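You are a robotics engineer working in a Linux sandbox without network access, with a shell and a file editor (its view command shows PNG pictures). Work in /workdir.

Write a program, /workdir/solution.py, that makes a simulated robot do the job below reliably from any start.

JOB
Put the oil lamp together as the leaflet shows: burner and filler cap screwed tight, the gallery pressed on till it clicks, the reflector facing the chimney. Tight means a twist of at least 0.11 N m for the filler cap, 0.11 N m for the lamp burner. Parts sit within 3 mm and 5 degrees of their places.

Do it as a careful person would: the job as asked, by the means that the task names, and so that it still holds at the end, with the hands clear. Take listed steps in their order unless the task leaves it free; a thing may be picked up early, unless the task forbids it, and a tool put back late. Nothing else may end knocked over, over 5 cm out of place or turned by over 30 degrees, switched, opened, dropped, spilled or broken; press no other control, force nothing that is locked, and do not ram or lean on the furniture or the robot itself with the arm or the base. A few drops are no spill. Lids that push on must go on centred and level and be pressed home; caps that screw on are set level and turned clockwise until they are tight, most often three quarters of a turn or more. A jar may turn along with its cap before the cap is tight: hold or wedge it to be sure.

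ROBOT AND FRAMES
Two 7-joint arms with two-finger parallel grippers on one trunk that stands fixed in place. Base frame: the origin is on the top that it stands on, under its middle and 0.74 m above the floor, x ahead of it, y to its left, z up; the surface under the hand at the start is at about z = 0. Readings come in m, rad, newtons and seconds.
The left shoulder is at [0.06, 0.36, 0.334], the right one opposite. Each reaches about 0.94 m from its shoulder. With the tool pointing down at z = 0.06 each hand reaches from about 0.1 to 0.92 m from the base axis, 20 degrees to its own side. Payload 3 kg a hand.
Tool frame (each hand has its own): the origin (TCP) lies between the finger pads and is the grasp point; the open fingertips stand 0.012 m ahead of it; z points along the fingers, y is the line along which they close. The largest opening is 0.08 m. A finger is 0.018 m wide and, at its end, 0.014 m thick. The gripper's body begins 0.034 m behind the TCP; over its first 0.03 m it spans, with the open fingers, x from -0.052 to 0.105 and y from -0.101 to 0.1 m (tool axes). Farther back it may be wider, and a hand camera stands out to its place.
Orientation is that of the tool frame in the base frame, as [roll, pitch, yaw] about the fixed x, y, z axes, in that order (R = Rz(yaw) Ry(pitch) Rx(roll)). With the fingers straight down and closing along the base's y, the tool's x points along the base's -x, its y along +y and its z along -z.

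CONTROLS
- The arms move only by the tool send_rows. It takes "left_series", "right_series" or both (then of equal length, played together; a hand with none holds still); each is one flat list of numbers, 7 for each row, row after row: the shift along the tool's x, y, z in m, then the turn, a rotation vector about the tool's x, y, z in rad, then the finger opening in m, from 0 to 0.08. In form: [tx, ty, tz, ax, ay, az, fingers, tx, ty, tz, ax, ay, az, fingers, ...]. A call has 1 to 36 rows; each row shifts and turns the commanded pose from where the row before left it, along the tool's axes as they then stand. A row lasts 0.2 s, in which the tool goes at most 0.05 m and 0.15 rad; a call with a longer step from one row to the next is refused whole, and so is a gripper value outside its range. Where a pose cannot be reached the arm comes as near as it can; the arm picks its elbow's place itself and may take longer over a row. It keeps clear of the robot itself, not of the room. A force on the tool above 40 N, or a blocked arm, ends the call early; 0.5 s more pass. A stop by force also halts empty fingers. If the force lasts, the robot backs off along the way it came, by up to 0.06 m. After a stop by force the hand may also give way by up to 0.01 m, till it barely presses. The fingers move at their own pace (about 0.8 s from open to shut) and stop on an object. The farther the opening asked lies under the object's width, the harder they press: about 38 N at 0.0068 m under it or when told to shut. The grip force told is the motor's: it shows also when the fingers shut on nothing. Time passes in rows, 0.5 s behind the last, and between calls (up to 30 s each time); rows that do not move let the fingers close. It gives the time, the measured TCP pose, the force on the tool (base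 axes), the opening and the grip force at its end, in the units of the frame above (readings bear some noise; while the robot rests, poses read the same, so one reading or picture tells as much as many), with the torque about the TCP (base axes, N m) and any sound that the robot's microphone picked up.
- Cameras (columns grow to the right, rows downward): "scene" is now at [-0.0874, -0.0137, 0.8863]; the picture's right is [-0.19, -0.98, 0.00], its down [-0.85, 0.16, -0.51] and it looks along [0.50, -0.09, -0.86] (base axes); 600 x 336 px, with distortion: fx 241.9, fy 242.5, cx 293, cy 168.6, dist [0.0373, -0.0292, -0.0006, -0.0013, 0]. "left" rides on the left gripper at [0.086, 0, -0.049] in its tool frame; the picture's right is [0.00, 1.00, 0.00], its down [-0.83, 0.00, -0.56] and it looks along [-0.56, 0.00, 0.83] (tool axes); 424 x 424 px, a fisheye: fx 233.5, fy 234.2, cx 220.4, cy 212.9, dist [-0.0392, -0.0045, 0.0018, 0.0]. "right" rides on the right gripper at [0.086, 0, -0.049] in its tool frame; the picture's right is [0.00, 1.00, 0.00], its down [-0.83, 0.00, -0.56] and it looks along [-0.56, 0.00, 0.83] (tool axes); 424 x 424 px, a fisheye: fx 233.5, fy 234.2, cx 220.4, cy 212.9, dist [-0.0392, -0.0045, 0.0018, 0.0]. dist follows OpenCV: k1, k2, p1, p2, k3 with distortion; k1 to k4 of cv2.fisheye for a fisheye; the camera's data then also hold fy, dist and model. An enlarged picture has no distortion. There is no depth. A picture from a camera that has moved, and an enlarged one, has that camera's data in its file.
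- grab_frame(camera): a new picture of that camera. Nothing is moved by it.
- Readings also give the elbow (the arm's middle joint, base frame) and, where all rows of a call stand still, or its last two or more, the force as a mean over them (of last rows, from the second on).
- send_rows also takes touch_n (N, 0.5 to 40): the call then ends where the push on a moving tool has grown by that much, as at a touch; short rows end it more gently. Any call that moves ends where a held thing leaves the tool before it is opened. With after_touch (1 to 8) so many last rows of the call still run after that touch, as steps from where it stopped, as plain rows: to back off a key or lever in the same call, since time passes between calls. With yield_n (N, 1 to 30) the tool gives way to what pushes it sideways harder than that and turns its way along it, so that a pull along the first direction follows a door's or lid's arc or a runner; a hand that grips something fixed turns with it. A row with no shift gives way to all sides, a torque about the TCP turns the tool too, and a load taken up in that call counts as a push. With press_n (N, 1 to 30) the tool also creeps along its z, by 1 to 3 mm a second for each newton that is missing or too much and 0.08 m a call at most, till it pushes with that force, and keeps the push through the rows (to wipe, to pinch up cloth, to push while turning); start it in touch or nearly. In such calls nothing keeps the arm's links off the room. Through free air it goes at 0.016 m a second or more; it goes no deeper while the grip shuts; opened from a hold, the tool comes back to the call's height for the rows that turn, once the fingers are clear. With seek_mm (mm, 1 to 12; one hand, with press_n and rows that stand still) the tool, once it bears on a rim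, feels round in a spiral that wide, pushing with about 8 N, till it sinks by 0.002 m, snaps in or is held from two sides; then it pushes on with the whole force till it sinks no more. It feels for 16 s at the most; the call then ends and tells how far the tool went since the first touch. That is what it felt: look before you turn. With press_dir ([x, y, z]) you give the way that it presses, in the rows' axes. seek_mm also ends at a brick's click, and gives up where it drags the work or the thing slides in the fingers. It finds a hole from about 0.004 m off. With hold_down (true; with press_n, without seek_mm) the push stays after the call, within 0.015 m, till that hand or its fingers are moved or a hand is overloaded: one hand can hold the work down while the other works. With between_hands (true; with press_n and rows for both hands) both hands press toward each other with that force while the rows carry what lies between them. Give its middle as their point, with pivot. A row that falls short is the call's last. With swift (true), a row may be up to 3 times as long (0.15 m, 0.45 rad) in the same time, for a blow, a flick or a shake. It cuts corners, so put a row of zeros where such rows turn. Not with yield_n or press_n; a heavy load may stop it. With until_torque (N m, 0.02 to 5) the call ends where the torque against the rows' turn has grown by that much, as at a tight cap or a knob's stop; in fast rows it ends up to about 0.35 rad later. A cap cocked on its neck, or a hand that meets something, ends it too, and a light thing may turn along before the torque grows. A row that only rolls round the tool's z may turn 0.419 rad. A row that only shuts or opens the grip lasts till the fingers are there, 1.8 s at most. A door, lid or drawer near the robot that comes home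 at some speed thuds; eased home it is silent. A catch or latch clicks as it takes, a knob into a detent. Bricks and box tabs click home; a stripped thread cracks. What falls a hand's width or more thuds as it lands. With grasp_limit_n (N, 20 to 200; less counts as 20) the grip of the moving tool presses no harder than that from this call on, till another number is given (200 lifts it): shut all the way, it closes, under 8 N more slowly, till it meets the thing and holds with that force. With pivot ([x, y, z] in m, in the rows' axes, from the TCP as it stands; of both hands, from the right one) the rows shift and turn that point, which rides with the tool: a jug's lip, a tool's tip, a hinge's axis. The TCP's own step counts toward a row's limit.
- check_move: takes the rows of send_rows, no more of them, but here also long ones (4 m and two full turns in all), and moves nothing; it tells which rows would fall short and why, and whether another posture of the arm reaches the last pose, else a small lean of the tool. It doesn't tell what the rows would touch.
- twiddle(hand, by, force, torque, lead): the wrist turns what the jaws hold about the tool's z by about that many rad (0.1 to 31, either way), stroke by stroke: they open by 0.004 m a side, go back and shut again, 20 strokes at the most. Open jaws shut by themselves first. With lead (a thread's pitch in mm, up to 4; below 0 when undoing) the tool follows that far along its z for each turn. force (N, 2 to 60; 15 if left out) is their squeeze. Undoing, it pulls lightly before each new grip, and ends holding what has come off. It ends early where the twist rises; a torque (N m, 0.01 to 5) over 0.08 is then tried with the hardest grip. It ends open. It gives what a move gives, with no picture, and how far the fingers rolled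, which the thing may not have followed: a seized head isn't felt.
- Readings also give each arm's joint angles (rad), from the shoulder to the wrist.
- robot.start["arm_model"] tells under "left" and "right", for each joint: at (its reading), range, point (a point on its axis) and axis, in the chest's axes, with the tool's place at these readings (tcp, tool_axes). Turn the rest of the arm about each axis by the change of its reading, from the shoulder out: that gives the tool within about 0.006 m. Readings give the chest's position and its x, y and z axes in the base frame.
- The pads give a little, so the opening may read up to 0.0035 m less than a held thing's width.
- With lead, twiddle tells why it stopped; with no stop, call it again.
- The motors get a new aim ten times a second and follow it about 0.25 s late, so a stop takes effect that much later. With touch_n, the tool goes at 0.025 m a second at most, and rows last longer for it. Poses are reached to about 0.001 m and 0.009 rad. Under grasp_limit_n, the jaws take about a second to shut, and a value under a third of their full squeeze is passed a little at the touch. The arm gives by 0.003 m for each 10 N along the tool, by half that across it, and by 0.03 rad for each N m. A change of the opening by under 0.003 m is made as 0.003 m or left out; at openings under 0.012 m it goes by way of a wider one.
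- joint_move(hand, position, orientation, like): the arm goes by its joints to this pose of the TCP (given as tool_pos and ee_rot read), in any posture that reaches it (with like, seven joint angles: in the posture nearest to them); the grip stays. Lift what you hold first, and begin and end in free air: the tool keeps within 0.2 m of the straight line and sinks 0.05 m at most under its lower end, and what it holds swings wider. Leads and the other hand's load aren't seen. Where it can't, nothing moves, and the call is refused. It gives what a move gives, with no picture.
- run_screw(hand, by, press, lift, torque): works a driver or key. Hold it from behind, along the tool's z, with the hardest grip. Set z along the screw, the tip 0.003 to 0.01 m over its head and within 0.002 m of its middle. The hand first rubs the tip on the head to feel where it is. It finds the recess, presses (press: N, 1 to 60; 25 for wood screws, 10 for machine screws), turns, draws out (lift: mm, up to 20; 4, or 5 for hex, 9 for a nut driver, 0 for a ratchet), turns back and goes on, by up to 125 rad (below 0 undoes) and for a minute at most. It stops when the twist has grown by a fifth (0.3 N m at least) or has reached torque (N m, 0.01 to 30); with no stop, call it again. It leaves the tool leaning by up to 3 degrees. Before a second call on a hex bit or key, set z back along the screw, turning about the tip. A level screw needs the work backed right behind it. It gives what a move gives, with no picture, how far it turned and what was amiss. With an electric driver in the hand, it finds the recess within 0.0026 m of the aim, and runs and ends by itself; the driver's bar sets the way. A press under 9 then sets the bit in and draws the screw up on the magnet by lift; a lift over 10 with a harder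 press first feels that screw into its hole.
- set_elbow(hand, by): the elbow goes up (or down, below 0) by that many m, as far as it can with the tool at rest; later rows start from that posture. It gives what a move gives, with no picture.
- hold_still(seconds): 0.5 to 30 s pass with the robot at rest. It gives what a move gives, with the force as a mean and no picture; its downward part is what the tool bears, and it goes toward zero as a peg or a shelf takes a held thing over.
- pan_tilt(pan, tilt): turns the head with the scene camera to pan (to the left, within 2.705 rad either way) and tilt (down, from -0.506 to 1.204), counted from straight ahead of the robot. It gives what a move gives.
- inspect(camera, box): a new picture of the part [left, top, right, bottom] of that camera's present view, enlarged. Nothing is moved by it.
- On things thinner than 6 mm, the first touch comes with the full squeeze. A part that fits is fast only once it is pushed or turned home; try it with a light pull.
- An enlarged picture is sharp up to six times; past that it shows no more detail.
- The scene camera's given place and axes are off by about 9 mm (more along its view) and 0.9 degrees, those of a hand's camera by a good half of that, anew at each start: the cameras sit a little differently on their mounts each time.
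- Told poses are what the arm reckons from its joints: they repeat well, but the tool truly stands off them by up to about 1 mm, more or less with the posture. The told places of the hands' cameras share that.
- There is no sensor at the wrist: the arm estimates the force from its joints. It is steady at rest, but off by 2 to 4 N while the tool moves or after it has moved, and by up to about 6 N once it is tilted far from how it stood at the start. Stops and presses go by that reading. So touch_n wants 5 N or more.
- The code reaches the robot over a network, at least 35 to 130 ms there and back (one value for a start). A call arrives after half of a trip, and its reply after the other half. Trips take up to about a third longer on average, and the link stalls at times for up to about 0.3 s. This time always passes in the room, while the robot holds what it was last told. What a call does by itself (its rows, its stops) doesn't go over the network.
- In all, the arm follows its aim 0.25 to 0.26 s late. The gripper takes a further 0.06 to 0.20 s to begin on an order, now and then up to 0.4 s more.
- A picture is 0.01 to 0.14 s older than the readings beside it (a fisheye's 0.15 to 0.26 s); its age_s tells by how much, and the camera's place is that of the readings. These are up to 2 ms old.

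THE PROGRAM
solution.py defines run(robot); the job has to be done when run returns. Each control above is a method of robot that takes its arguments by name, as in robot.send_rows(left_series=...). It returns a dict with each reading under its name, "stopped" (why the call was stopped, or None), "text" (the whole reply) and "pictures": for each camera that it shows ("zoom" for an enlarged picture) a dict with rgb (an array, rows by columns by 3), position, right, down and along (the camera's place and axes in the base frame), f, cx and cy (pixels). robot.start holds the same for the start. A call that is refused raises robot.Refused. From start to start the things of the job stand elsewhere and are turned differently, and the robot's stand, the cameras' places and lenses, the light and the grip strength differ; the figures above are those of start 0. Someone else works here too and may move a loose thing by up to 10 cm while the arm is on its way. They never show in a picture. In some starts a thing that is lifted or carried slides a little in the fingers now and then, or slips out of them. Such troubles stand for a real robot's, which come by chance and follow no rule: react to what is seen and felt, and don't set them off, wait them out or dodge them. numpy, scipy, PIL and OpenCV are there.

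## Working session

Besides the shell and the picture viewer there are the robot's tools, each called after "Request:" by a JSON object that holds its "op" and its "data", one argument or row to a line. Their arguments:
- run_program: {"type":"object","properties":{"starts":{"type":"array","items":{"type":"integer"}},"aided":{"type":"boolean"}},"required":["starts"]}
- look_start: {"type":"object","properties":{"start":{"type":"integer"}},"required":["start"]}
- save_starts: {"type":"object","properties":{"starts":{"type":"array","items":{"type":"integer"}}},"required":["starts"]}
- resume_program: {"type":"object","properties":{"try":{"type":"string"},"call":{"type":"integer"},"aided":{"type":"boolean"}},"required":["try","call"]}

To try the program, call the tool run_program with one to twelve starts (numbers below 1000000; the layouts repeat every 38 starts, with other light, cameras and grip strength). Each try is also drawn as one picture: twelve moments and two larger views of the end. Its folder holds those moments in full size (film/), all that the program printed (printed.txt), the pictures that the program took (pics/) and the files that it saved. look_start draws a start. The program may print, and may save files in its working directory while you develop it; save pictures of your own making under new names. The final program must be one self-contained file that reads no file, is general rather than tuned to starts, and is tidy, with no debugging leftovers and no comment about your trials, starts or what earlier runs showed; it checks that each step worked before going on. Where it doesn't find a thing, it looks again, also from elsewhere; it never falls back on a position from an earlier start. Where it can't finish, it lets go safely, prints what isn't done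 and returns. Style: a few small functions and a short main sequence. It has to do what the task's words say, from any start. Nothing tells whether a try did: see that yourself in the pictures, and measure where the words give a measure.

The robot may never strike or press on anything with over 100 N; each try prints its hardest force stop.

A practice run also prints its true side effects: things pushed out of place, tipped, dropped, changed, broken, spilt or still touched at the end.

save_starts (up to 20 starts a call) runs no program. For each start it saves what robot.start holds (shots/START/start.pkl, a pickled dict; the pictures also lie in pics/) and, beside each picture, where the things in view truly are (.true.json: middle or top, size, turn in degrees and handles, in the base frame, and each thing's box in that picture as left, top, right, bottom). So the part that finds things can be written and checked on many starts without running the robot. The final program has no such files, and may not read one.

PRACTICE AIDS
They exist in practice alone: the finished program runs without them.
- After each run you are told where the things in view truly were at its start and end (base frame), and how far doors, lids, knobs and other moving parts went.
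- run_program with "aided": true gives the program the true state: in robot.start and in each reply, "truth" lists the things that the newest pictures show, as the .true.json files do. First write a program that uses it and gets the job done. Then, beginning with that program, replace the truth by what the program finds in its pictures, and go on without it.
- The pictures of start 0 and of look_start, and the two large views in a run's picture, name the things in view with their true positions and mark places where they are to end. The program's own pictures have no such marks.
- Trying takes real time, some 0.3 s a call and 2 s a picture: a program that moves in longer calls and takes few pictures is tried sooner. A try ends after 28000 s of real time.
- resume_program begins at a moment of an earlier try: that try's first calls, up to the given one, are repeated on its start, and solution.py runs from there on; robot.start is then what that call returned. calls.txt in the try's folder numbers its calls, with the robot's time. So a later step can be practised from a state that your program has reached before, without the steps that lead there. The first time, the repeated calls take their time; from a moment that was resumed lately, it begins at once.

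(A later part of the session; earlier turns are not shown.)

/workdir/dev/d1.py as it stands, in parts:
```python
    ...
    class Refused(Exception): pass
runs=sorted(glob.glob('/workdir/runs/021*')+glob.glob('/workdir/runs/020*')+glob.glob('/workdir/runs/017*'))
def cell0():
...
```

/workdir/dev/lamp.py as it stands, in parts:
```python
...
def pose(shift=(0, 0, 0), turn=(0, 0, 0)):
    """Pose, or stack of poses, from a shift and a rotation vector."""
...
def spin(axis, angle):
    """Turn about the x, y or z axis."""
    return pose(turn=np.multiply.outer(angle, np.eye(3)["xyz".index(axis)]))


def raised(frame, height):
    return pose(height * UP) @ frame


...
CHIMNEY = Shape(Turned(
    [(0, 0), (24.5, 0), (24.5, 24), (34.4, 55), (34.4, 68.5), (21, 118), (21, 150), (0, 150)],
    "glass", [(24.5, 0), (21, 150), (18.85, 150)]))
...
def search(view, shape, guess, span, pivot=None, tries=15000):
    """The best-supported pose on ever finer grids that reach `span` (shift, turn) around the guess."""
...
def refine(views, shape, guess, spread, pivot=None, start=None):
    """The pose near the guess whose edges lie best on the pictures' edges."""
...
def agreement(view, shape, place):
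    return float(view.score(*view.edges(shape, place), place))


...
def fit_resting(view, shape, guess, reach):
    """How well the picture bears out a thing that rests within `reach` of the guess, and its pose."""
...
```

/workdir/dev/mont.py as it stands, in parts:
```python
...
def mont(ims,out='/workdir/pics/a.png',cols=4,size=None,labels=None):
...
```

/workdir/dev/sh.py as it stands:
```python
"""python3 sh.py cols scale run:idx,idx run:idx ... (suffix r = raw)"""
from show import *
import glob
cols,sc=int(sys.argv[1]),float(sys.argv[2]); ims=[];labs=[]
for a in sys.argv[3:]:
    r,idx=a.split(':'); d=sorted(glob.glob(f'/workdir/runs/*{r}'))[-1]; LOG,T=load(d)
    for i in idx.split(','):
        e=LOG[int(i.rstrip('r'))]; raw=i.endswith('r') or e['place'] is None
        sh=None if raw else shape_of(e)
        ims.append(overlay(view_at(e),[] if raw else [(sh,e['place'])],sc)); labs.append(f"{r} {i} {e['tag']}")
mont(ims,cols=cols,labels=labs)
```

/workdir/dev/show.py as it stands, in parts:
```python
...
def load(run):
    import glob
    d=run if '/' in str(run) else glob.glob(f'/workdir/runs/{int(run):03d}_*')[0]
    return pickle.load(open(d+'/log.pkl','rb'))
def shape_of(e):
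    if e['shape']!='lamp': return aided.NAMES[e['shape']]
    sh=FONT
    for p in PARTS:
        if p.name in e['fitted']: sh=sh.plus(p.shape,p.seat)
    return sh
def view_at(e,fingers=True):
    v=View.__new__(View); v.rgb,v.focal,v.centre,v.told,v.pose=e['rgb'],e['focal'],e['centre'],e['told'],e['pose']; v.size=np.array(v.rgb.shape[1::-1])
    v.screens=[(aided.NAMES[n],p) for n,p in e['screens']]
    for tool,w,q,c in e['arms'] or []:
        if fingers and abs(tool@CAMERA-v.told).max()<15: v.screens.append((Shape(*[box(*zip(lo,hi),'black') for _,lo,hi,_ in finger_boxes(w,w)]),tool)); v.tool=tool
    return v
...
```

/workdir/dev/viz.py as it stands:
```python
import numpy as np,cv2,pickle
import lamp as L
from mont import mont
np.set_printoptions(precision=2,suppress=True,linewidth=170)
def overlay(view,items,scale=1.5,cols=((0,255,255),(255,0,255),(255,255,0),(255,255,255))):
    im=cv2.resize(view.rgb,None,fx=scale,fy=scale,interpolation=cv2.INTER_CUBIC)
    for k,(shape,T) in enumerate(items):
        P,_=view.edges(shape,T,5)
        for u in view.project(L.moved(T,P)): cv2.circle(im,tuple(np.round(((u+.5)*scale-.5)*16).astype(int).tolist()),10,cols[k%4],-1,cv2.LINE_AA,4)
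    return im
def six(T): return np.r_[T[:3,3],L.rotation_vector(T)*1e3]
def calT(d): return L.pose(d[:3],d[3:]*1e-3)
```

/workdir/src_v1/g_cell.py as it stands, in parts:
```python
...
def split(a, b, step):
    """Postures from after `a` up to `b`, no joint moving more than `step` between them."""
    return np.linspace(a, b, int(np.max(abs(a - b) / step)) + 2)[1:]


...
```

Request:
{"op": "run_program", "data": {
  "starts": [191,192],
  "aided": true
}}

```text
start 191: the program ran to its end; ended at 902 s after 581 calls; force stops 0; side effects: none; picture: runs/026_start191/film.png
truly, at the start (base frame, m): oil lamp font middle [0.296, 0.017, 0.056], turned 103.0 degrees; filler sieve middle [0.278, 0.353, 0.011], turned 66.0 degrees; round wick middle [0.516, 0.267, 0.045], turned -97.0 degrees; flame spreader middle [0.192, 0.331, 0.014], turned -174.0 degrees; glass chimney middle [0.124, -0.193, 0.075], turned 21.0 degrees; lamp reflector middle [0.309, -0.286, 0.097], turned -91.0 degrees; filler cap middle [0.297, 0.207, 0.013], turned -26.0 degrees; lamp burner middle [0.324, 0.444, 0.022], turned 154.0 degrees; chimney gallery middle [0.486, -0.014, 0.013], turned -110.0 degrees; lamp leaflet middle [0.673, 0.065, 0.133], turned -92.0 degrees; lamp parts rack middle [0.507, 0.198, 0.008], turned -97.0 degrees; slotted block middle [0.312, -0.286, 0.018], turned -91.0 degrees
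truly, at the end (base frame, m): oil lamp font middle [0.296, 0.017, 0.056], turned 103.0 degrees; filler sieve middle [0.287, 0.084, 0.076], turned -100.0 degrees; round wick middle [0.3, 0.029, 0.071], turned -17.0 degrees; flame spreader middle [0.3, 0.028, 0.112], turned -155.0 degrees; glass chimney middle [0.124, -0.193, 0.075], turned 21.0 degrees; lamp reflector middle [0.309, -0.286, 0.097], turned -91.0 degrees; filler cap middle [0.287, 0.085, 0.079], turned 169.0 degrees; lamp burner middle [0.3, 0.028, 0.085], turned 74.0 degrees; chimney gallery middle [0.3, 0.028, 0.102], turned -43.0 degrees
flame spreader: it stands 5 mm too high
chimney: it is not where it was seen
chimney: it is not where it was seen
chimney: it is not where it was seen
chimney: it is not where it was seen
Not done: chimney, reflector
real 2448 cpu 217 calls 581

start 192: the program ran to its end; ended at 724 s after 499 calls; force stops 0; side effects: none; picture: runs/026_start192/film.png
truly, at the start (base frame, m): oil lamp font middle [0.355, -0.108, 0.056], turned -160.0 degrees; filler sieve middle [0.118, 0.233, 0.011], turned 61.0 degrees; round wick middle [0.39, 0.223, 0.045], turned -99.0 degrees; flame spreader middle [0.289, 0.234, 0.014], turned 97.0 degrees; glass chimney middle [0.299, -0.356, 0.075], turned -107.0 degrees; lamp reflector middle [0.425, -0.286, 0.097], turned -99.0 degrees; filler cap middle [0.602, 0.159, 0.013], turned 115.0 degrees; lamp burner middle [0.479, 0.114, 0.022], turned -92.0 degrees; chimney gallery middle [0.164, -0.018, 0.013], turned 63.0 degrees; lamp parts rack middle [0.38, 0.154, 0.008], turned -99.0 degrees; slotted block middle [0.428, -0.287, 0.018], turned -99.0 degrees; lamp leaflet middle [0.665, -0.099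, 0.133], turned -87.0 degrees
truly, at the end (base frame, m): oil lamp font middle [0.353, -0.107, 0.056], turned -161.0 degrees; round wick middle [0.342, -0.104, 0.071], turned -112.0 degrees; flame spreader middle [0.342, -0.104, 0.112], turned 70.0 degrees; glass chimney middle [0.342, -0.104, 0.169], turned -7.0 degrees; lamp reflector middle [0.369, -0.182, 0.111], turned -163.0 degrees; filler cap middle [0.287, -0.122, 0.079], turned 178.0 degrees; lamp burner middle [0.342, -0.104, 0.085], turned -84.0 degrees; chimney gallery middle [0.342, -0.104, 0.102], turned 116.0 degrees
reflector: it is not on the lamp
    try: (fn or L.run)(Counter(robot))
cv2.error: OpenCV(4.12.0) /io/opencv/modules/imgproc/src/smooth.dispatch.cpp:618: error: (-215:Assertion faile
real 2079 cpu 139 calls 499
```

```bash
cd /workdir; sed -n '/^filler cap/,/arc/p' runs/026_start192/out.txt | cut -c1-165; tail -42 runs/026_start192/out.txt | cut -c1-165; echo ======; sed -n '/^flame spreader/,$p' runs/026_start191/out.txt | cut -c1-150 | head -90
```

```text
filler cap left cost 1.07 tilt 0.3 [ 0.  0. 60.] [-0.1   0.5   0.42  2.2   0.22  0.37 -1.38] 133.1
  loose [601.   157.93  -0.01   0.     0.     0.  ] [-0.44 -0.73] 0.8 T[602.0, 159.0, 13.0, 0.0]
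  grip 30.5
  held 0 ([0.3, 0.2, 0.2, -4.1], 0.7) ([0.1, 0.2, 0.4, -1.8], 0.7) ([-1.4, -0.0, 1.9, 32.1], 0.68)
  mouth 40 [ 0.22 -0.14 -0.2   0.    0.   -1.73] 0.81 751
  held 0 ([0.1, 0.0, -0.2, -5.3], 0.74) ([0.1, 0.0, -0.2, -5.6], 0.74) ([0.3, 0.0, -0.3, -13.3], 0.74)
  @ 123
  over [-0.37  1.11 25.28]
  in 127 [-0.32  0.66 12.31] [-2.3  0.8  0.7] True
  seek 128 [-0.13  0.25  5.91] [-1.   0.5  1.8] it sank and bears ag
  mouth 40 [-0.27 -0.38 -0.03  0.    0.   -3.99] 0.69 142
  held 0 ([-0.4, -0.0, 0.3, -4.0], 0.68) ([-0.6, -0.0, 0.4, -2.7], 0.68) ([0.1, -0.0, -0.3, -22.8], 0.75)
  down [ 0.25 -0.1   5.93]
  @ 133
  arc left 4.2 [ 1.13  0.28 -0.    2.28  0.    0.59  1.4 ] 175.9
  locate ['lamp reflector'] [530.   0.   0.] 715.9
  found lamp reflector [ 428.15 -288.68    4.03] 1.0 0.0
  locate ['lamp reflector'] [130. 240.   0.] 719.1
Traceback (most recent call last):
  File "/workdir/dev/aided.py", line 91, in main
    try: (fn or L.run)(Counter(robot))
         ~~~~~~~~~~~~~^^^^^^^^^^^^^^^^
  File "/workdir/dev/lamp.py", line 1450, in run
    while to_do and persist(to_do[0].name, assemble, cell, to_do[0]):
                    ~~~~~~~^^^^^^^^^^^^^^^^^^^^^^^^^^^^^^^^^^^^^^^^^
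  File "/workdir/dev/lamp.py", line 1437, in persist
    step(cell, subject)
    ~~~~^^^^^^^^^^^^^^^
  File "/workdir/dev/lamp.py", line 1421, in assemble
    locate(cell, FONT, part.shape)
    ~~~~~~^^^^^^^^^^^^^^^^^^^^^^^^
  File "/workdir/dev/lamp.py", line 1195, in locate
    survey(cell) if spot is None else look_down(cell, spot, roll)
                                      ~~~~~~~~~^^^^^^^^^^^^^^^^^^
  File "/workdir/dev/lamp.py", line 1180, in look_down
    find_things(cell, top_view([view], spot[:2] - 260, spot[:2] + 260), cell.measured)
    ~~~~~~~~~~~^^^^^^^^^^^^^^^^^^^^^^^^^^^^^^^^^^^^^^^^^^^^^^^^^^^^^^^^^^^^^^^^^^^^^^^
  File "/workdir/dev/lamp.py", line 1141, in find_things
    quality, place = fit_in_holder(view, shape, cell.places[holder])
                     ~~~~~~~~~~~~~^^^^^^^^^^^^^^^^^^^^^^^^^^^^^^^^^^
  File "/workdir/dev/lamp.py", line 945, in fit_in_holder
    places = [refine([view], shape, guess, np.array(play) / 2 + (0.3, 0.3, 0.3, 0.005, 0.005, 0),
              ~~~~~~^^^^^^^^^^^^^^^^^^^^^^^^^^^^^^^^^^^^^^^^^^^^^^^^^^^^^^^^^^^^^^^^^^^^^^^^^^^^^
  File "/workdir/dev/lamp.py", line 413, in refine
    matches = [view.match(shape, nudged(guess, pivot, change), reach) for view in views]
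               ~~~~~~~~~~^^^^^^^^^^^^^^^^^^^^^^^^^^^^^^^^^^^^^^^^^^^^
  File "/workdir/dev/lamp.py", line 362, in match
    profile = map_coordinates(self.strengths, [layers, probes[..., 1], probes[..., 0]], order=1)
                              ^^^^^^^^^^^^^^
  File "/workdir/dev/lamp.py", line 333, in strengths
    smooth = cv2.GaussianBlur(np.sqrt(self.rgb.astype(np.float32) + 4), (0, 0), 1.0)
cv2.error: OpenCV(4.12.0) /io/opencv/modules/imgproc/src/smooth.dispatch.cpp:618: error: (-215:Assertion failed) !_src.empty() in function 'GaussianBlur'

======
flame spreader right cost 1.31 tilt 0.95 [ 0.  0. 60.] [0.85 1.05 0.48 1.3  0.53 1.21 1.01] 573.4
  loose [191.68 330.93   0.03   0.     0.     0.  ] [-0.35  1.05] 0.96 T[192.0, 331.0, 14.0, 0.0]
  grip 16.7
  held 0 ([0.1, 0.5, 0.2, 0.0], 0.9) ([-0.1, 0.5, 0.3, -0.0], 0.9) ([-0.0, 0.5, 0.4, -24.2], 0.9)
  mouth 40 [ 0.63  0.74  0.02  0.    0.   -2.44] 0.9 239
  held 0 ([-0.1, 0.1, 0.0, -0.0], 0.89) ([-0.2, 0.1, 0.1, -0.0], 0.89) ([-0.1, 0.1, 0.1, -23.6], 0.89)
  @ 364
  over [ 0.9   0.42 17.89]
  in 368 [ 0.9   0.42 -1.  ] [-0.8 -3.9  5.5] False
  mouth 40 [-0.25 -0.01  0.47  0.    0.   -8.92] 0.9 276
  held 0 ([-0.1, -0.0, 0.1, 0.0], 0.83) ([-0.2, -0.0, 0.2, -0.0], 0.83) ([-0.1, -0.0, -0.3, 85.4], 0.83)
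  down [ 0.22  0.77 -0.83]
  @ 373
  mouth 25 [ 0.12  0.2   0.13  0.    0.   -0.  ] 0.91 282
  fitted [ 0.17  0.13  5.11 -6.41  7.69  0.  ] 0.9 T[300.0, 28.0, 112.0, 98.0]
flame spreader: it stands 5 mm too high
flame spreader right cost 0.17 tilt 0.0 [ 0.  0. 60.] [ 1.02 -0.04 -0.    2.53 -0.    0.65 -0.65] 609.3
  loose [ 300.1    23.07  104.2     0.      0.   1794.61] [-4.81  0.7 ] 0.65 T[300.0, 28.0, 112.0, 98.0]
  grip 16.7
  held 1 ([0.6, -0.0, 0.3, -0.1], 0.36) ([-4.5, -0.1, 5.5, 0.5], 0.6) ([-4.5, -0.0, 5.4, 6.5], 0.59)
  mouth 40 [-0.84 -0.05 -0.02  0.    0.   -5.64] 0.82 1029
  held 0 ([-0.5, 0.0, 0.3, 0.7], 0.63) ([-1.5, 0.2, 1.0, -0.2], 0.68) ([-1.7, 0.2, 1.2, -9.9], 0.68)
  @ 396
  over [-0.31 -0.41 18.22]
  in 400 [-0.31 -0.41 -1.  ] [-0.3  0.   1.7] False
  mouth 40 [ 0.58 -0.22  0.29  0.    0.    1.83] 0.78 493
  held 0 ([-0.2, 0.2, 0.2, -0.0], 0.74) ([-0.6, 0.2, 0.4, -0.6], 0.73) ([-0.8, 0.2, 0.6, -11.0], 0.73)
  down [-0.45 -0.86 -1.1 ]
  @ 405
  mouth 25 [-0.79  0.18 -0.04  0.    0.    0.81] 0.8 820
  fitted [ 0.06  0.17 -1.11 -6.93  7.18 -0.  ] 0.8 T[300.0, 27.0, 112.0, 98.0]
  @ 407
gallery right cost 0.79 tilt 0.0 [ 0.  0. 60.] [ 0.68  0.44 -0.    2.22  0.    0.48  0.03] 640.1
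  loose [485.23 -14.38   0.21   0.     0.     0.  ] [ 0.09 -0.29] 0.66 T[486.0, -14.0, 13.0, 0.0]
  grip 57.1
  held 0 ([-1.0, 0.4, 0.4, 4.7], 0.61) ([-1.2, 0.3, 0.7, 1.6], 0.62) ([-1.1, 0.3, 0.6, 5.4], 0.62)
  mouth 40 [-0.25 -0.04  0.33  0.    0.    0.63] 0.76 709
  held 0 ([-0.0, 0.0, 0.0, 1.4], 0.61) ([-0.0, 0.0, 0.0, 1.2], 0.61) ([-0.0, 0.0, 0.0, 1.8], 0.61)
  @ 431
  over [ 0.77  0.14 41.95]
  in 435 [ 1.09  0.34 16.42] [-0.8 -0.2  1. ] True
  seek 436 [ 0.05 -0.05  8.24] [ 0.6  1.8 -0.2]  it sank and bears a
  in 437 [ 0.04 -0.02  8.25] [0.9 0.1 0.8] True
  seek 438 [ 0.06  1.95 -0.05] [-0.7  0.1  3. ]  it sank and bears a
  ! 442 689.2 snap None [ 0.95  0.18  0.06  2.56  0.04  0.37 -0.81] [299.8  27.8 103.5] [-2.2 -5.3 17.3]
  snapped at 17 [-2.2 -5.3 17.3]
  press -1.2419478365713985 [-4.7 -9.8 29.7] snap
  mouth 40 [ -0.99  -0.95  -0.41   0.     0.   -10.53] 0.71 441
  held 0 ([0.1, -0.1, -0.0, -0.0], 0.62) ([-1.5, -0.1, 1.7, 1.3], 0.66) ([-1.7, -0.1, 2.9, 51.1], 0.66)
  down [-1.15  2.8  -1.05]
  @ 448
  mouth 25 [ 1.94  0.66  0.29  0.    0.   -3.85] 0.69 519
  fitted [ 0.33 -0.04 -1.73  0.1   3.06 -0.  ] 0.69 T[300.0, 28.0, 102.0, 89.0]
  @ 450
chimney right cost 1.54 tilt 0.97 [ 0.  0. 60.] [-0.76  0.09 -0.31  2.84 -1.15  1.02 -0.25] 699.3
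  loose [ -92.71 -674.35   34.4   -36.26 1570.49   36.26] [-0.    9.63] 0.21 T[124.0, -193.0, 75.0, 0.0]
  other [1.   0.05 0.  ] 0.21 0.26
chimney: it is not where it was seen
  locate ['glass chimney'] [ -62.78 -677.36    0.  ] 711.8
  locate ['glass chimney'] None 727.9
    route 407 [0, np.int32(74), np.int32(32), np.int32(51), np.int32(1)] 5.7 [20. 43.]
  found glass chimney [ -54.56 -661.28   34.4 ] 0.0 1.38
chimney right cost 1.57 tilt 0.98 [ 0.  0. 60.] [-0.86  0.11 -0.2   2.82 -1.08  1.05 -0.4 ] 761.6
  loose [ -88.14 -686.06   34.4   -85.43 1569.11   85.43] [-0.   -2.41] 0.24 T[124.0, -193.0, 75.0, 0.0]
  other [0.99 0.11 0.  ] 0.24 0.28
chimney: it is not where it was seen
  locate ['glass chimney'] [ -62.1  -677.29    0.  ] 768.7
  locate ['glass chimney'] None 785.5
    route 397 [0, np.int32(74), np.int32(32), np.int32(51), np.int32(1)] 5.7 [20. 42.]
  found glass chimney [ -56.09 -658.67   34.4 ] 0.0 1.37
chimney right cost 1.53 tilt 0.97 [ 0.  0. 60.] [-0.9   0.09 -0.17  2.84 -1.15  1.03 -0.24] 818.3
  loose [ -45.37 -673.09   34.4   -18.7  1570.72   18.7 ] [-0.   -2.34] 0.26 T[124.0, -193.0, 75.0, 0.0]
  other [1.   0.02 0.  ] 0.26 0.25
chimney: it is not where it was seen
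  locate ['glass chimney'] [ -63.62 -674.68    0.  ] 828.3
  locate ['glass chimney'] None 844.6
    route 447 [0, np.int32(73), np.int32(32), np.int32(50), np.int32(1)] 5.7 [22. 42.]
  found glass chimney [ -54.62 -657.99   34.4 ] 0.0 1.37
chimney right cost 1.56 tilt 0.98 [ 0.  0. 60.] [-0.5   0.13 -0.56  2.81 -1.03  1.01 -0.43] 877.3
  loose [ -89.93 -684.07   34.41  -69.94 1569.66   69.94] [-0.01 -3.87] 0.23 T[124.0, -193.0, 75.0, 0.0]
  other [1.   0.09 0.  ] 0.23 0.28
chimney: it is not where it was seen
    route 70 [0, np.int32(33), np.int32(45), np.int32(1)] 7.0 [30. 50.]
Not done: chimney, reflector
```

```bash
cd /workdir/dev && sed -n '/^reflector/,/locate/p' ../runs/026_start192/out.txt | cut -c1-150; grep snapped ../runs/026*/out.txt; head -3 ../runs/026_start191/out.txt | cut -c1-150; python3 show.py /workdir/runs/026_start192 | tr ' ' '\n' | grep -A3 -B3 "fitted/reflector" | tr '\n' ' '; sed -i "s#glob.glob('/workdir/runs/021\*')#glob.glob('/workdir/runs/02[1-9]*start*/log.pkl') and [p[:-8] for p in glob.glob('/workdir/runs/02[14-9]*/log.pkl')+glob.glob('/workdir/runs/03*/log.pkl')]#" d1.py; python3 -c "
import d1; print([(i,r[-12:]) for i,r in enumerate(d1.runs)][26:])"; python3 d1.py "[34]" 1 | cut -c1-400
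```

```text
reflector right cost 1.0 tilt 0.9 [ 0.  0. 60.] [ 0.56  0.03  0.02  2.39 -0.63  1.45 -0.49] 654.2
  block 0.85 0.53 T[428.0, -287.0, 18.0, 0.0]
  loose [  427.94  -288.62     3.91    13.34   -11.37 -1732.54] [ 0.2  -0.31] 0.57 T[425.0, -286.0, 97.0, 4.0]
  grip 4.0
  held 1 ([-0.4, 0.1, 0.0, -0.4], 0.71) ([-2.4, 0.0, 1.7, -0.4], 0.78) ([-2.3, 0.0, 1.9, -4.0], 0.78)
  mouth 40 [-5.54  1.15 -0.02  0.    0.    0.55] 0.87 454
  held 0 ([-0.7, 0.0, 0.3, 2.0], 0.78) ([-1.4, 0.0, 0.9, 1.6], 0.78) ([-1.4, 0.0, 0.9, 2.1], 0.78)
  @ 455
  over [-1.72  0.37 37.59]
  in 459 [-1.72  0.37  2.  ] [ 2.4  2.6 -1.1] False
  mouth 40 [-4.1   0.67 -0.    0.    0.    1.73] 0.82 399
  held 0 ([0.2, -0.0, 0.4, 5.6], 0.74) ([-0.4, -0.0, 1.1, 3.7], 0.75) ([-0.9, -0.0, 0.5, 18.8], 0.75)
  down [-6.76 -1.4   2.87]
  @ 464
  mouth 25 [ 6.67  0.1  -0.08  0.    0.   -0.78] 0.63 959
  fitted [  0.07  -0.07  -2.38   7.24   4.94 -10.45] 0.3 T[369.0, -182.0, 111.0, 18.0]
reflector: it is not on the lamp
  locate ['lamp reflector'] None 689.3
../runs/026_start191/out.txt:  snapped at 17 [-2.2 -5.3 17.3]
../runs/026_start192/out.txt:  snapped at 17 [-7.   5.7 16.3]
  locate ['lamp leaflet', 'oil lamp font', 'slotted block', 'lamp reflector', 'lamp parts rack', 'round wick', 'glass chimney', 'lamp burner', 'chimne
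  found glass chimney [ -55.25 -661.35   34.4 ] 0.0 1.39
  found filler sieve [284.64 368.29   0.  ] 1.0 1.42
113:close/lamp@461 114:held/reflector@462 115:close/lamp@466 116:fitted/reflector@466 117:A/lamp@485 118:A/lamp@485 119:A/lamp@485 [(26, '021_start140'), (27, '021_start151'), (28, '024_start152'), (29, '024_start163'), (30, '024_start171'), (31, '024_start174'), (32, '024_start178'), (33, '024_start189'), (34, '026_start191'), (35, '026_start192')]
34 191 [] leaf 17/-1d 1.89 | font 15/0d 1.71 | rack 18/-0d 1.72 | bloc ? 1.64 | refl 19/2d 0.51(0.14) | wick 18 0.88(0.08) | chim 501L 1.39 | cap 18 1.85 | burn 19 1.72 | spre 17 1.71 | gall 18 1.62 | siev 17 1.42 36
```

View /workdir/pics/a.png

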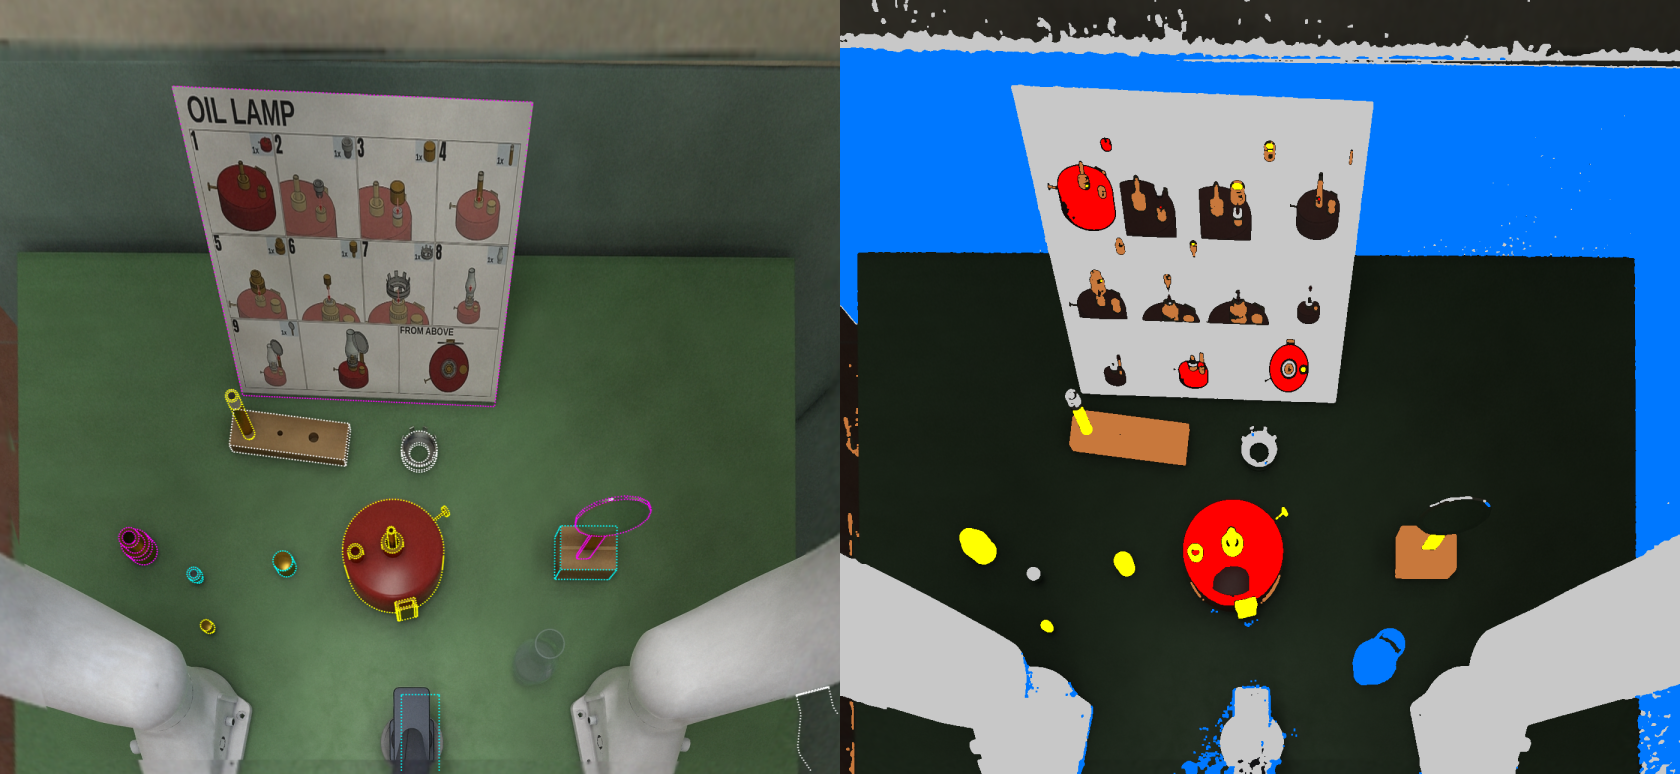

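```bash
cd /workdir/dev && python3 sh.py 4 0.9 026_start192:108,109,110,111,112,113,115,116
```

```text
(no output)
```

View /workdir/pics/a.png

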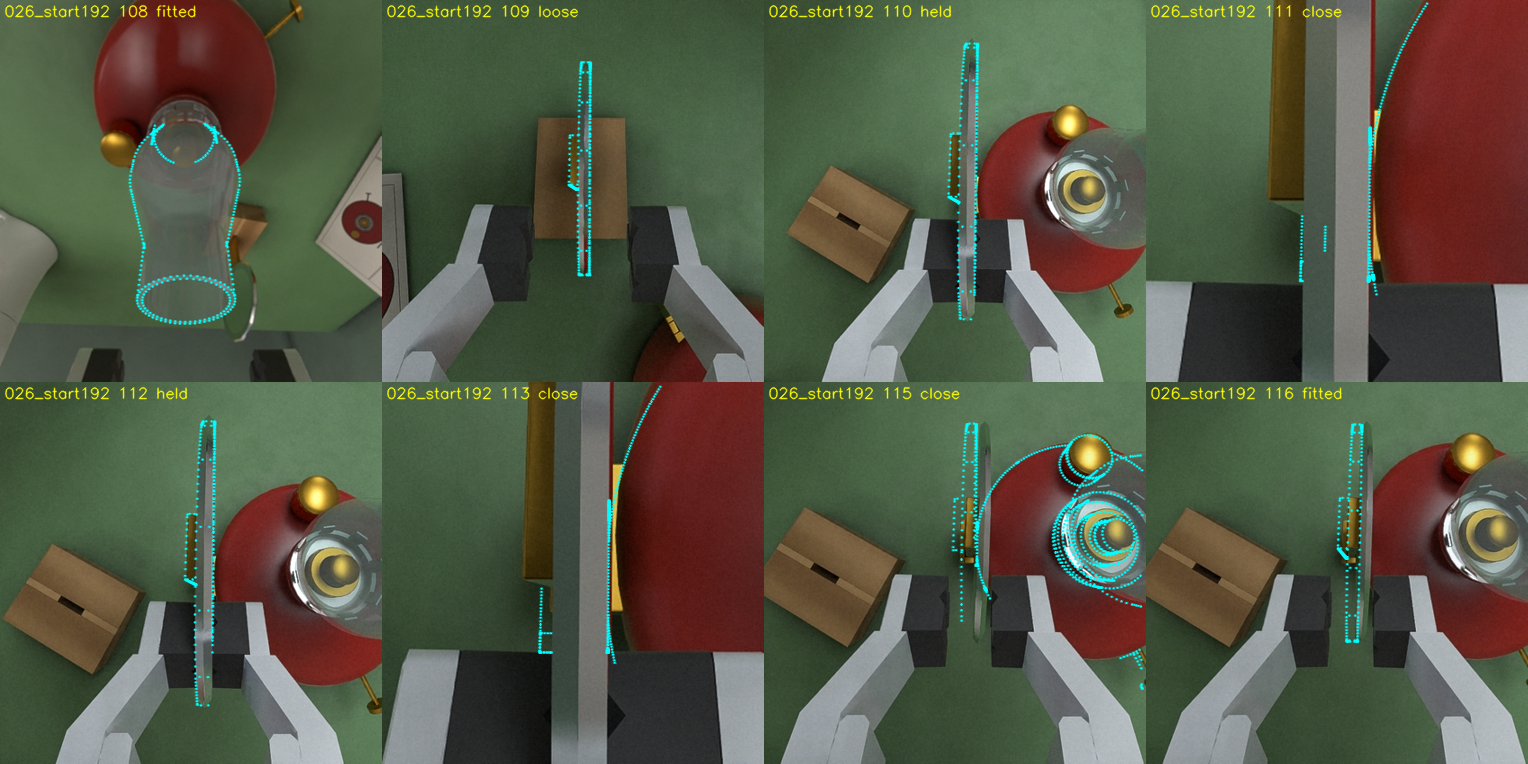

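```bash
cd /workdir && grep -h -B1 "mouth 130" runs/02[46]*/out.txt | grep mouth | awk '{printf "%s ",$0; if($2==130) print ""}' | sed 's/  */ /g' | cut -c1-130 | awk 'NR%3==0' | head -30; echo; for s in runs/02[46]*; do sed -n '/^chimney [lr]/,/^reflector/p' $s/out.txt | grep "mouth\|loose" | sed 's/\[.*\] \([01]\)/\1/; s/T\[.*//' | tr -s ' \n' ' '; echo; done
```

```text
 mouth 25 [ 0.41 0.25 -0.24 0. 0. -0.16] 0.64 245 mouth 130 [-0.11 -0.43 0.11 0. 0. -5.28] 0.84 355 
 mouth 25 [ 0.57 0.34 -0.49 0. 0. -0.22] 0.66 240 mouth 130 [ 0.14 -0.21 0.02 0. 0. -0.96] 0.81 352 
 mouth 25 [ 0.25 0.44 -0.57 0. 0. -0.28] 0.68 238 mouth 130 [ 0.01 0.03 -0.05 0. 0. 0.7 ] 0.81 351 
 mouth 25 [ 0.39 0.74 -0.51 0. 0. -0.48] 0.66 240 mouth 130 [ 0.13 0.37 -0.05 0. 0. 1.16] 0.82 353 
 mouth 40 [-1.49 0.31 0.09 0. 0. -3.39] 0.84 167 mouth 130 [-0.99 0.02 -0.01 0. 0. 1.6 ] 0.76 165 
 mouth 25 [-0.34 -0.17 -0.06 0. 0. 0.15] 0.76 159 mouth 130 [-0.29 -0.06 -0.12 0. 0. 0.39] 0.79 255 
 mouth 25 [ 0.08 -0.15 0.18 0. 0. 0.06] 0.77 159 mouth 130 [ 0.13 -0.17 0.03 0. 0. -0.89] 0.79 255 
 mouth 25 [ 1.01 1.47 0.19 0. 0. -0.94] 0.68 206 mouth 130 [0.08 0.37 0.11 0. 0. 2.52] 0.82 266 
 mouth 25 [-0.5 -0.24 0.27 0. 0. 3.5 ] 0.76 314 mouth 130 [-0.02 0.21 0.04 0. 0. 0.36] 0.79 220 
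 mouth 25 [-0.4 -0.52 0.16 0. 0. 1.97] 0.72 289 mouth 130 [-0.02 -0.24 -0.02 0. 0. 0.48] 0.75 221 
 mouth 25 [-0.44 -0.33 0.09 0. 0. 1.99] 0.72 290 mouth 130 [ 0.01 0.13 -0.05 0. 0. 0.33] 0.74 223 
 mouth 25 [ 0.41 0.33 -0.11 0. 0. 2.79] 0.96 106 mouth 130 [-0.42 -0.49 0.02 0. 0. -1.2 ] 0.78 209 
 mouth 25 [ 0.56 -0.39 -0.32 0. 0. -0.61] 0.61 242 mouth 130 [ 0.09 -0.02 -0.03 0. 0. -0.46] 0.75 158 
 mouth 25 [ 0.45 -0.39 -0.33 0. 0. -0.34] 0.65 256 mouth 130 [-0.09 -0.27 -0.05 0. 0. -1.78] 0.75 164 
 mouth 25 [ 0.65 -0.5 -0.22 0. 0. -1.06] 0.67 218 mouth 130 [ 0.09 -0.1 -0.02 0. 0. -1.21] 0.75 152 
 mouth 25 [ 0.77 -0.6 -0.29 0. 0. -3.24] 0.7 236 mouth 130 [ 0.26 -0.12 -0.01 0. 0. -1.91] 0.76 158 
 mouth 25 [ 0.04 -0.29 0.01 0. 0. -0. ] 0.91 234 mouth 130 [ 0.49 -0.78 -0.05 0. 0. 1.13] 0.79 158 
 mouth 25 [-0.78 -0.64 -0.06 0. 0. -3. ] 0.65 314 mouth 130 [-0.15 -0.39 -0.13 0. 0. 3.21] 0.73 282 
 mouth 40 [-0.48 -1.06 0.08 0. 0. -0.37] 0.87 176 mouth 130 [-0.29 -1.59 -0.02 0. 0. 1.31] 0.81 194 
 mouth 40 [ 0.79 0.4 0.08 0. 0. -3.67] 0.94 175 mouth 130 [ 1.44 0.31 -0.06 0. 0. -0.13] 0.84 175 
 mouth 25 [-0.01 0.05 0.3 0. 0. -0.02] 0.81 171 mouth 130 [-0.81 -0.13 0.08 0. 0. 3.17] 0.84 308 
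 mouth 25 [ 1.09 -0.2 0.36 0. 0. 0.13] 0.65 270 mouth 130 [-0.11 -0.18 0.21 0. 0. 0.84] 0.84 352 
 mouth 25 [ 1.23 0.55 0.14 0. 0. -0.35] 0.63 270 mouth 130 [0.13 0.3 0.11 0. 0. 0.95] 0.84 348 
 mouth 25 [ 0.38 0.28 0.24 0. 0. -0.18] 0.67 263 mouth 130 [-0.36 0.12 -0.04 0. 0. -0.24] 0.84 349 
 mouth 25 [ 0.35 0.04 0.25 0. 0. -0.03] 0.68 261 mouth 130 [-0.1 0.08 -0.01 0. 0. 2.34] 0.82 351 
 mouth 25 [ 0.04 0.28 0.01 0. 0. -0.18] 0.83 279 mouth 130 [-0.29 0.12 -0.22 0. 0. 2.12] 0.87 288 

 loose 0.45 mouth 40 0.46 1146 mouth 40 0.35 1331 mouth 130 0.49 444 mouth 25 0.63 784 
 loose 0.43 mouth 40 0.75 965 mouth 40 0.58 957 mouth 25 0.68 341 
 loose 0.57 mouth 40 0.5 1162 mouth 40 0.37 1120 mouth 130 0.52 311 mouth 25 0.52 693 
 loose 0.42 loose 0.4 loose 0.42 mouth 40 0.44 1091 mouth 40 0.4 1093 mouth 130 0.53 388 mouth 25 0.67 833 
 loose 0.56 mouth 40 0.66 1121 mouth 40 0.44 1100 mouth 25 0.65 753 
 loose 0.56 mouth 40 0.71 1182 mouth 40 0.55 1122 mouth 25 0.72 651 
 loose 0.21 loose 0.24 loose 0.26 loose 0.23 
 loose 0.51 mouth 40 0.68 1218 mouth 40 0.44 1174 mouth 25 0.54 673 
```

```bash
cd /workdir/dev && python3 - <<'E'
from show import *
import glob
ims=[];labs=[]
for d in ['024_start174','024_start152','024_start163','024_start171']:
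    LOG,T=load('/workdir/runs/'+d)
    e=[e for e in LOG if e['tag']=='loose' and 'chimney'==e['shape'].split()[-1]][0]; v=view_at(e)
    ims+=[overlay(v,[],1),overlay(v,[(CHIMNEY,e['place'])],1)]; labs+=[d,f"{agreement(v,CHIMNEY,e['place']):.2f}"]
mont(ims,cols=4,labels=labs)
E
```

```text
(no output)
```

View /workdir/pics/a.png

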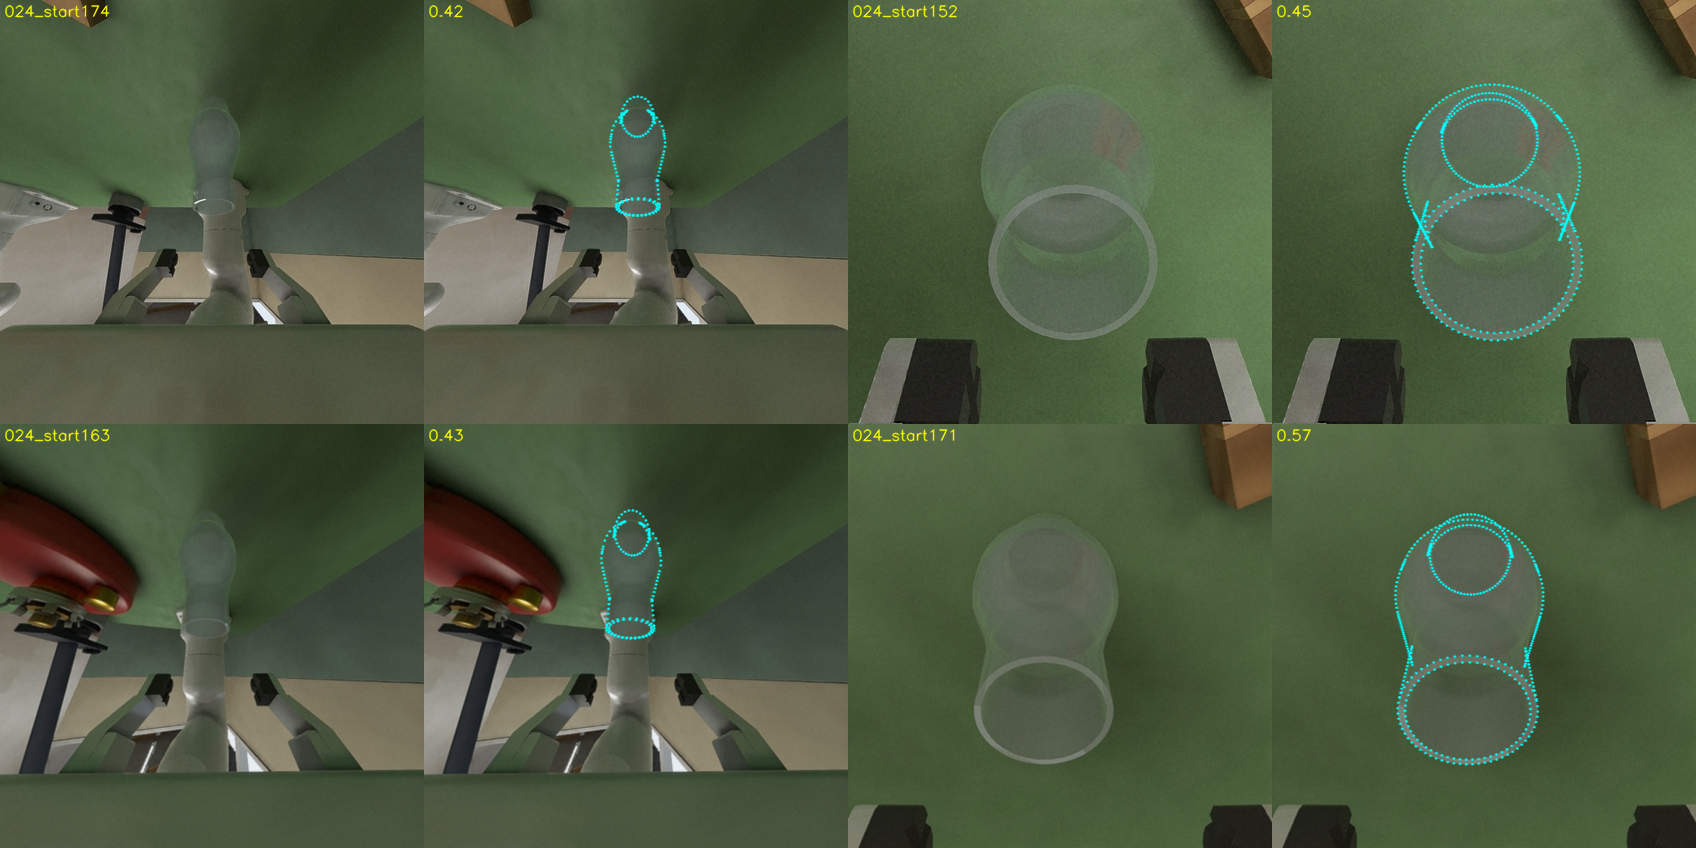

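```bash
cd /workdir/dev && cat > /tmp/c.py <<'E'
from show import *
import glob
rng=np.random.default_rng(0)
for d in sorted(glob.glob('/workdir/runs/024_*')):
    LOG,T=load(d); out=[]
    wides=[e for p,e in zip(LOG,LOG[1:]) if e['tag']=='close' and p['tag']=='close']
    for e in wides[::4]+wides[-1:]:
        v=view_at(e); sh=shape_of(e); r=[]
        for dist in (5,14,25,60):
            a=rng.uniform(0,6.3); g=pose((dist*np.cos(a),dist*np.sin(a),0))@e['place']@spin('z',rng.uniform(-.05,.05)); pv=raised(g,80)
            st=search(v,sh,g,(8,8,0,0,0,.06),pv); f=refine([v],sh,st,(3,3,.3,0,0,.03),st@inv(g)@pv)
            r.append(f"{agreement(v,sh,f):.2f}"+('*' if norm((f-e['place'])[:3,3])<1.5 else ''))
        out.append(f"{len(e['fitted'])}:"+'/'.join(r))
    print(d[-3:],' '.join(out),flush=True)
    out=[]
    for e in [e for e in LOG if e['tag']=='loose' and e['shape']!='lamp reflector']:
        v=view_at(e); sh=shape_of(e); r=[]
        for dist in (45,70):
            a=rng.uniform(0,6.3); q,f=fit_resting(v,sh,pose((dist*np.cos(a),dist*np.sin(a),0))@e['place'],28); r.append(f"{q:.2f}")
        out.append(f"{e['shape'].split()[-1][:4]} {agreement(v,sh,e['place']):.2f}|"+'/'.join(r))
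    print('   ',' '.join(out),flush=True)
E
PYTHONPATH=.:$PYTHONPATH python3 /tmp/c.py
```

```text
152 1:0.80*/0.80*/0.30/0.23 2:0.77*/0.53/0.24/0.22 2:0.77*/0.53/0.23/0.21 2:0.83*/0.51/0.19/0.29 6:0.49*/0.38/0.22/0.16
    siev 0.69|0.10/0.00 cap 0.86|0.23/0.04 wick 0.86|0.37/0.10 burn 0.72|0.17/0.13 spre 0.87|0.18/0.02 gall 0.64|0.17/0.08 chim 0.45|0.24/0.15
163 1:0.76*/0.73*/0.21/0.27 2:0.76*/0.52/0.28/0.21 2:0.77*/0.69/0.30/0.17 4:0.72*/0.41/0.30/0.14 4:0.72*/0.60/0.26/0.25 4:0.70*/0.69*/0.21/0.19
    siev 0.91|0.30/0.00 siev 0.89|0.33/0.04 siev 0.71|0.21/0.00 siev 0.91|0.00/0.05 siev 0.90|0.35/0.00 siev 0.90|0.14/0.52 siev 0.64|0.08/0.07 cap 0.90|0.09/0.36 wick 0.80|0.23/0.17 burn 0.79|0.24/0.05 spre 0.83|0.17/0.00 gall 0.63|0.09/0.08 chim 0.43|0.26/0.20
171 0:0.78*/0.78*/0.34/0.21 2:0.73*/0.63/0.39/0.30 2:0.71*/0.66/0.34/0.32 2:0.75*/0.64/0.42/0.32 2:0.73*/0.59/0.42/0.34 4:0.73*/0.74*/0.29/0.20 6:0.52*/0.52*/0.26/0.20
    siev 0.71|0.20/0.03 siev 0.89|0.11/0.00 cap 0.85|0.18/0.43 wick 0.81|0.20/0.00 burn 0.82|0.32/0.14 spre 0.88|0.14/0.00 gall 0.67|0.18/0.13 chim 0.57|0.10/0.16
174 1:0.80*/0.78*/0.29/0.24 6:0.53*/0.52*/0.40/0.25
    siev 0.76|0.21/0.00 cap 0.90|0.17/0.03 cap 0.88|0.81/0.01 wick 0.83|0.25/0.03 burn 0.82|0.31/0.14 spre 0.90|0.07/0.00 gall 0.62|0.18/0.11 chim 0.42|0.17/0.16 chim 0.40|0.19/0.04 chim 0.42|0.22/0.05
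178 0:0.84*/0.84*/0.21/0.08 2:0.79*/0.40/0.32/0.16 2:0.81*/0.57/0.32/0.26 2:0.81*/0.77*/0.26/0.25 2:0.81*/0.41/0.25/0.20 3:0.79*/0.67/0.32/0.29
    siev 0.87|0.23/0.47 siev 0.86|0.09/0.00 cap 0.85|0.21/0.22 wick 0.80|0.33/0.08 burn 0.86|0.15/0.05 spre 0.88|0.20/0.00 gall 0.62|0.38/0.11 chim 0.56|0.18/0.12
189 0:0.64*/0.60/0.22/0.19 0:0.64*/0.41/0.31/0.17
    siev 0.57|0.17/0.00 siev 0.61|0.21/0.00 cap 0.86|0.19/0.00 wick 0.84|0.25/0.02 burn 0.78|0.16/0.18 spre 0.87|0.09/0.00 gall 0.62|0.26/0.08 chim 0.56|0.10/0.11
```

```bash
cd /workdir && grep "MOVED" runs/0[12]*/out.txt | cut -c6-140 | head -30
```

```text
017_start38/out.txt:  ! MOVED 56 filler sieve [0.33, 0.34, 0.011] [0.367, 0.389, 0.011] -90.0 -103.0
017_start48/out.txt:  ! MOVED 81 filler cap [0.094, 0.063, 0.013] [0.141, 0.129, 0.013] 120.0 117.0
017_start62/out.txt:  ! MOVED 286 lamp reflector [0.355, -0.185, 0.097] [0.355, -0.191, 0.097] -101.0 -101.0
017_start62/out.txt:  ! MOVED 294 chimney gallery [0.049, -0.151, 0.013] [0.052, -0.079, 0.013] -33.0 -33.0
021_start117/out.txt:  ! MOVED 110 filler cap [0.451, 0.286, 0.013] [0.414, 0.235, 0.013] 166.0 169.0
021_start136/out.txt:  ! MOVED 82 filler cap [0.09, 0.035, 0.013] [0.084, -0.025, 0.013] -125.0 -125.0
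021_start138/out.txt:  ! MOVED 312 lamp burner [0.214, 0.298, 0.022] [0.216, 0.239, 0.022] -8.0 -9.0
```

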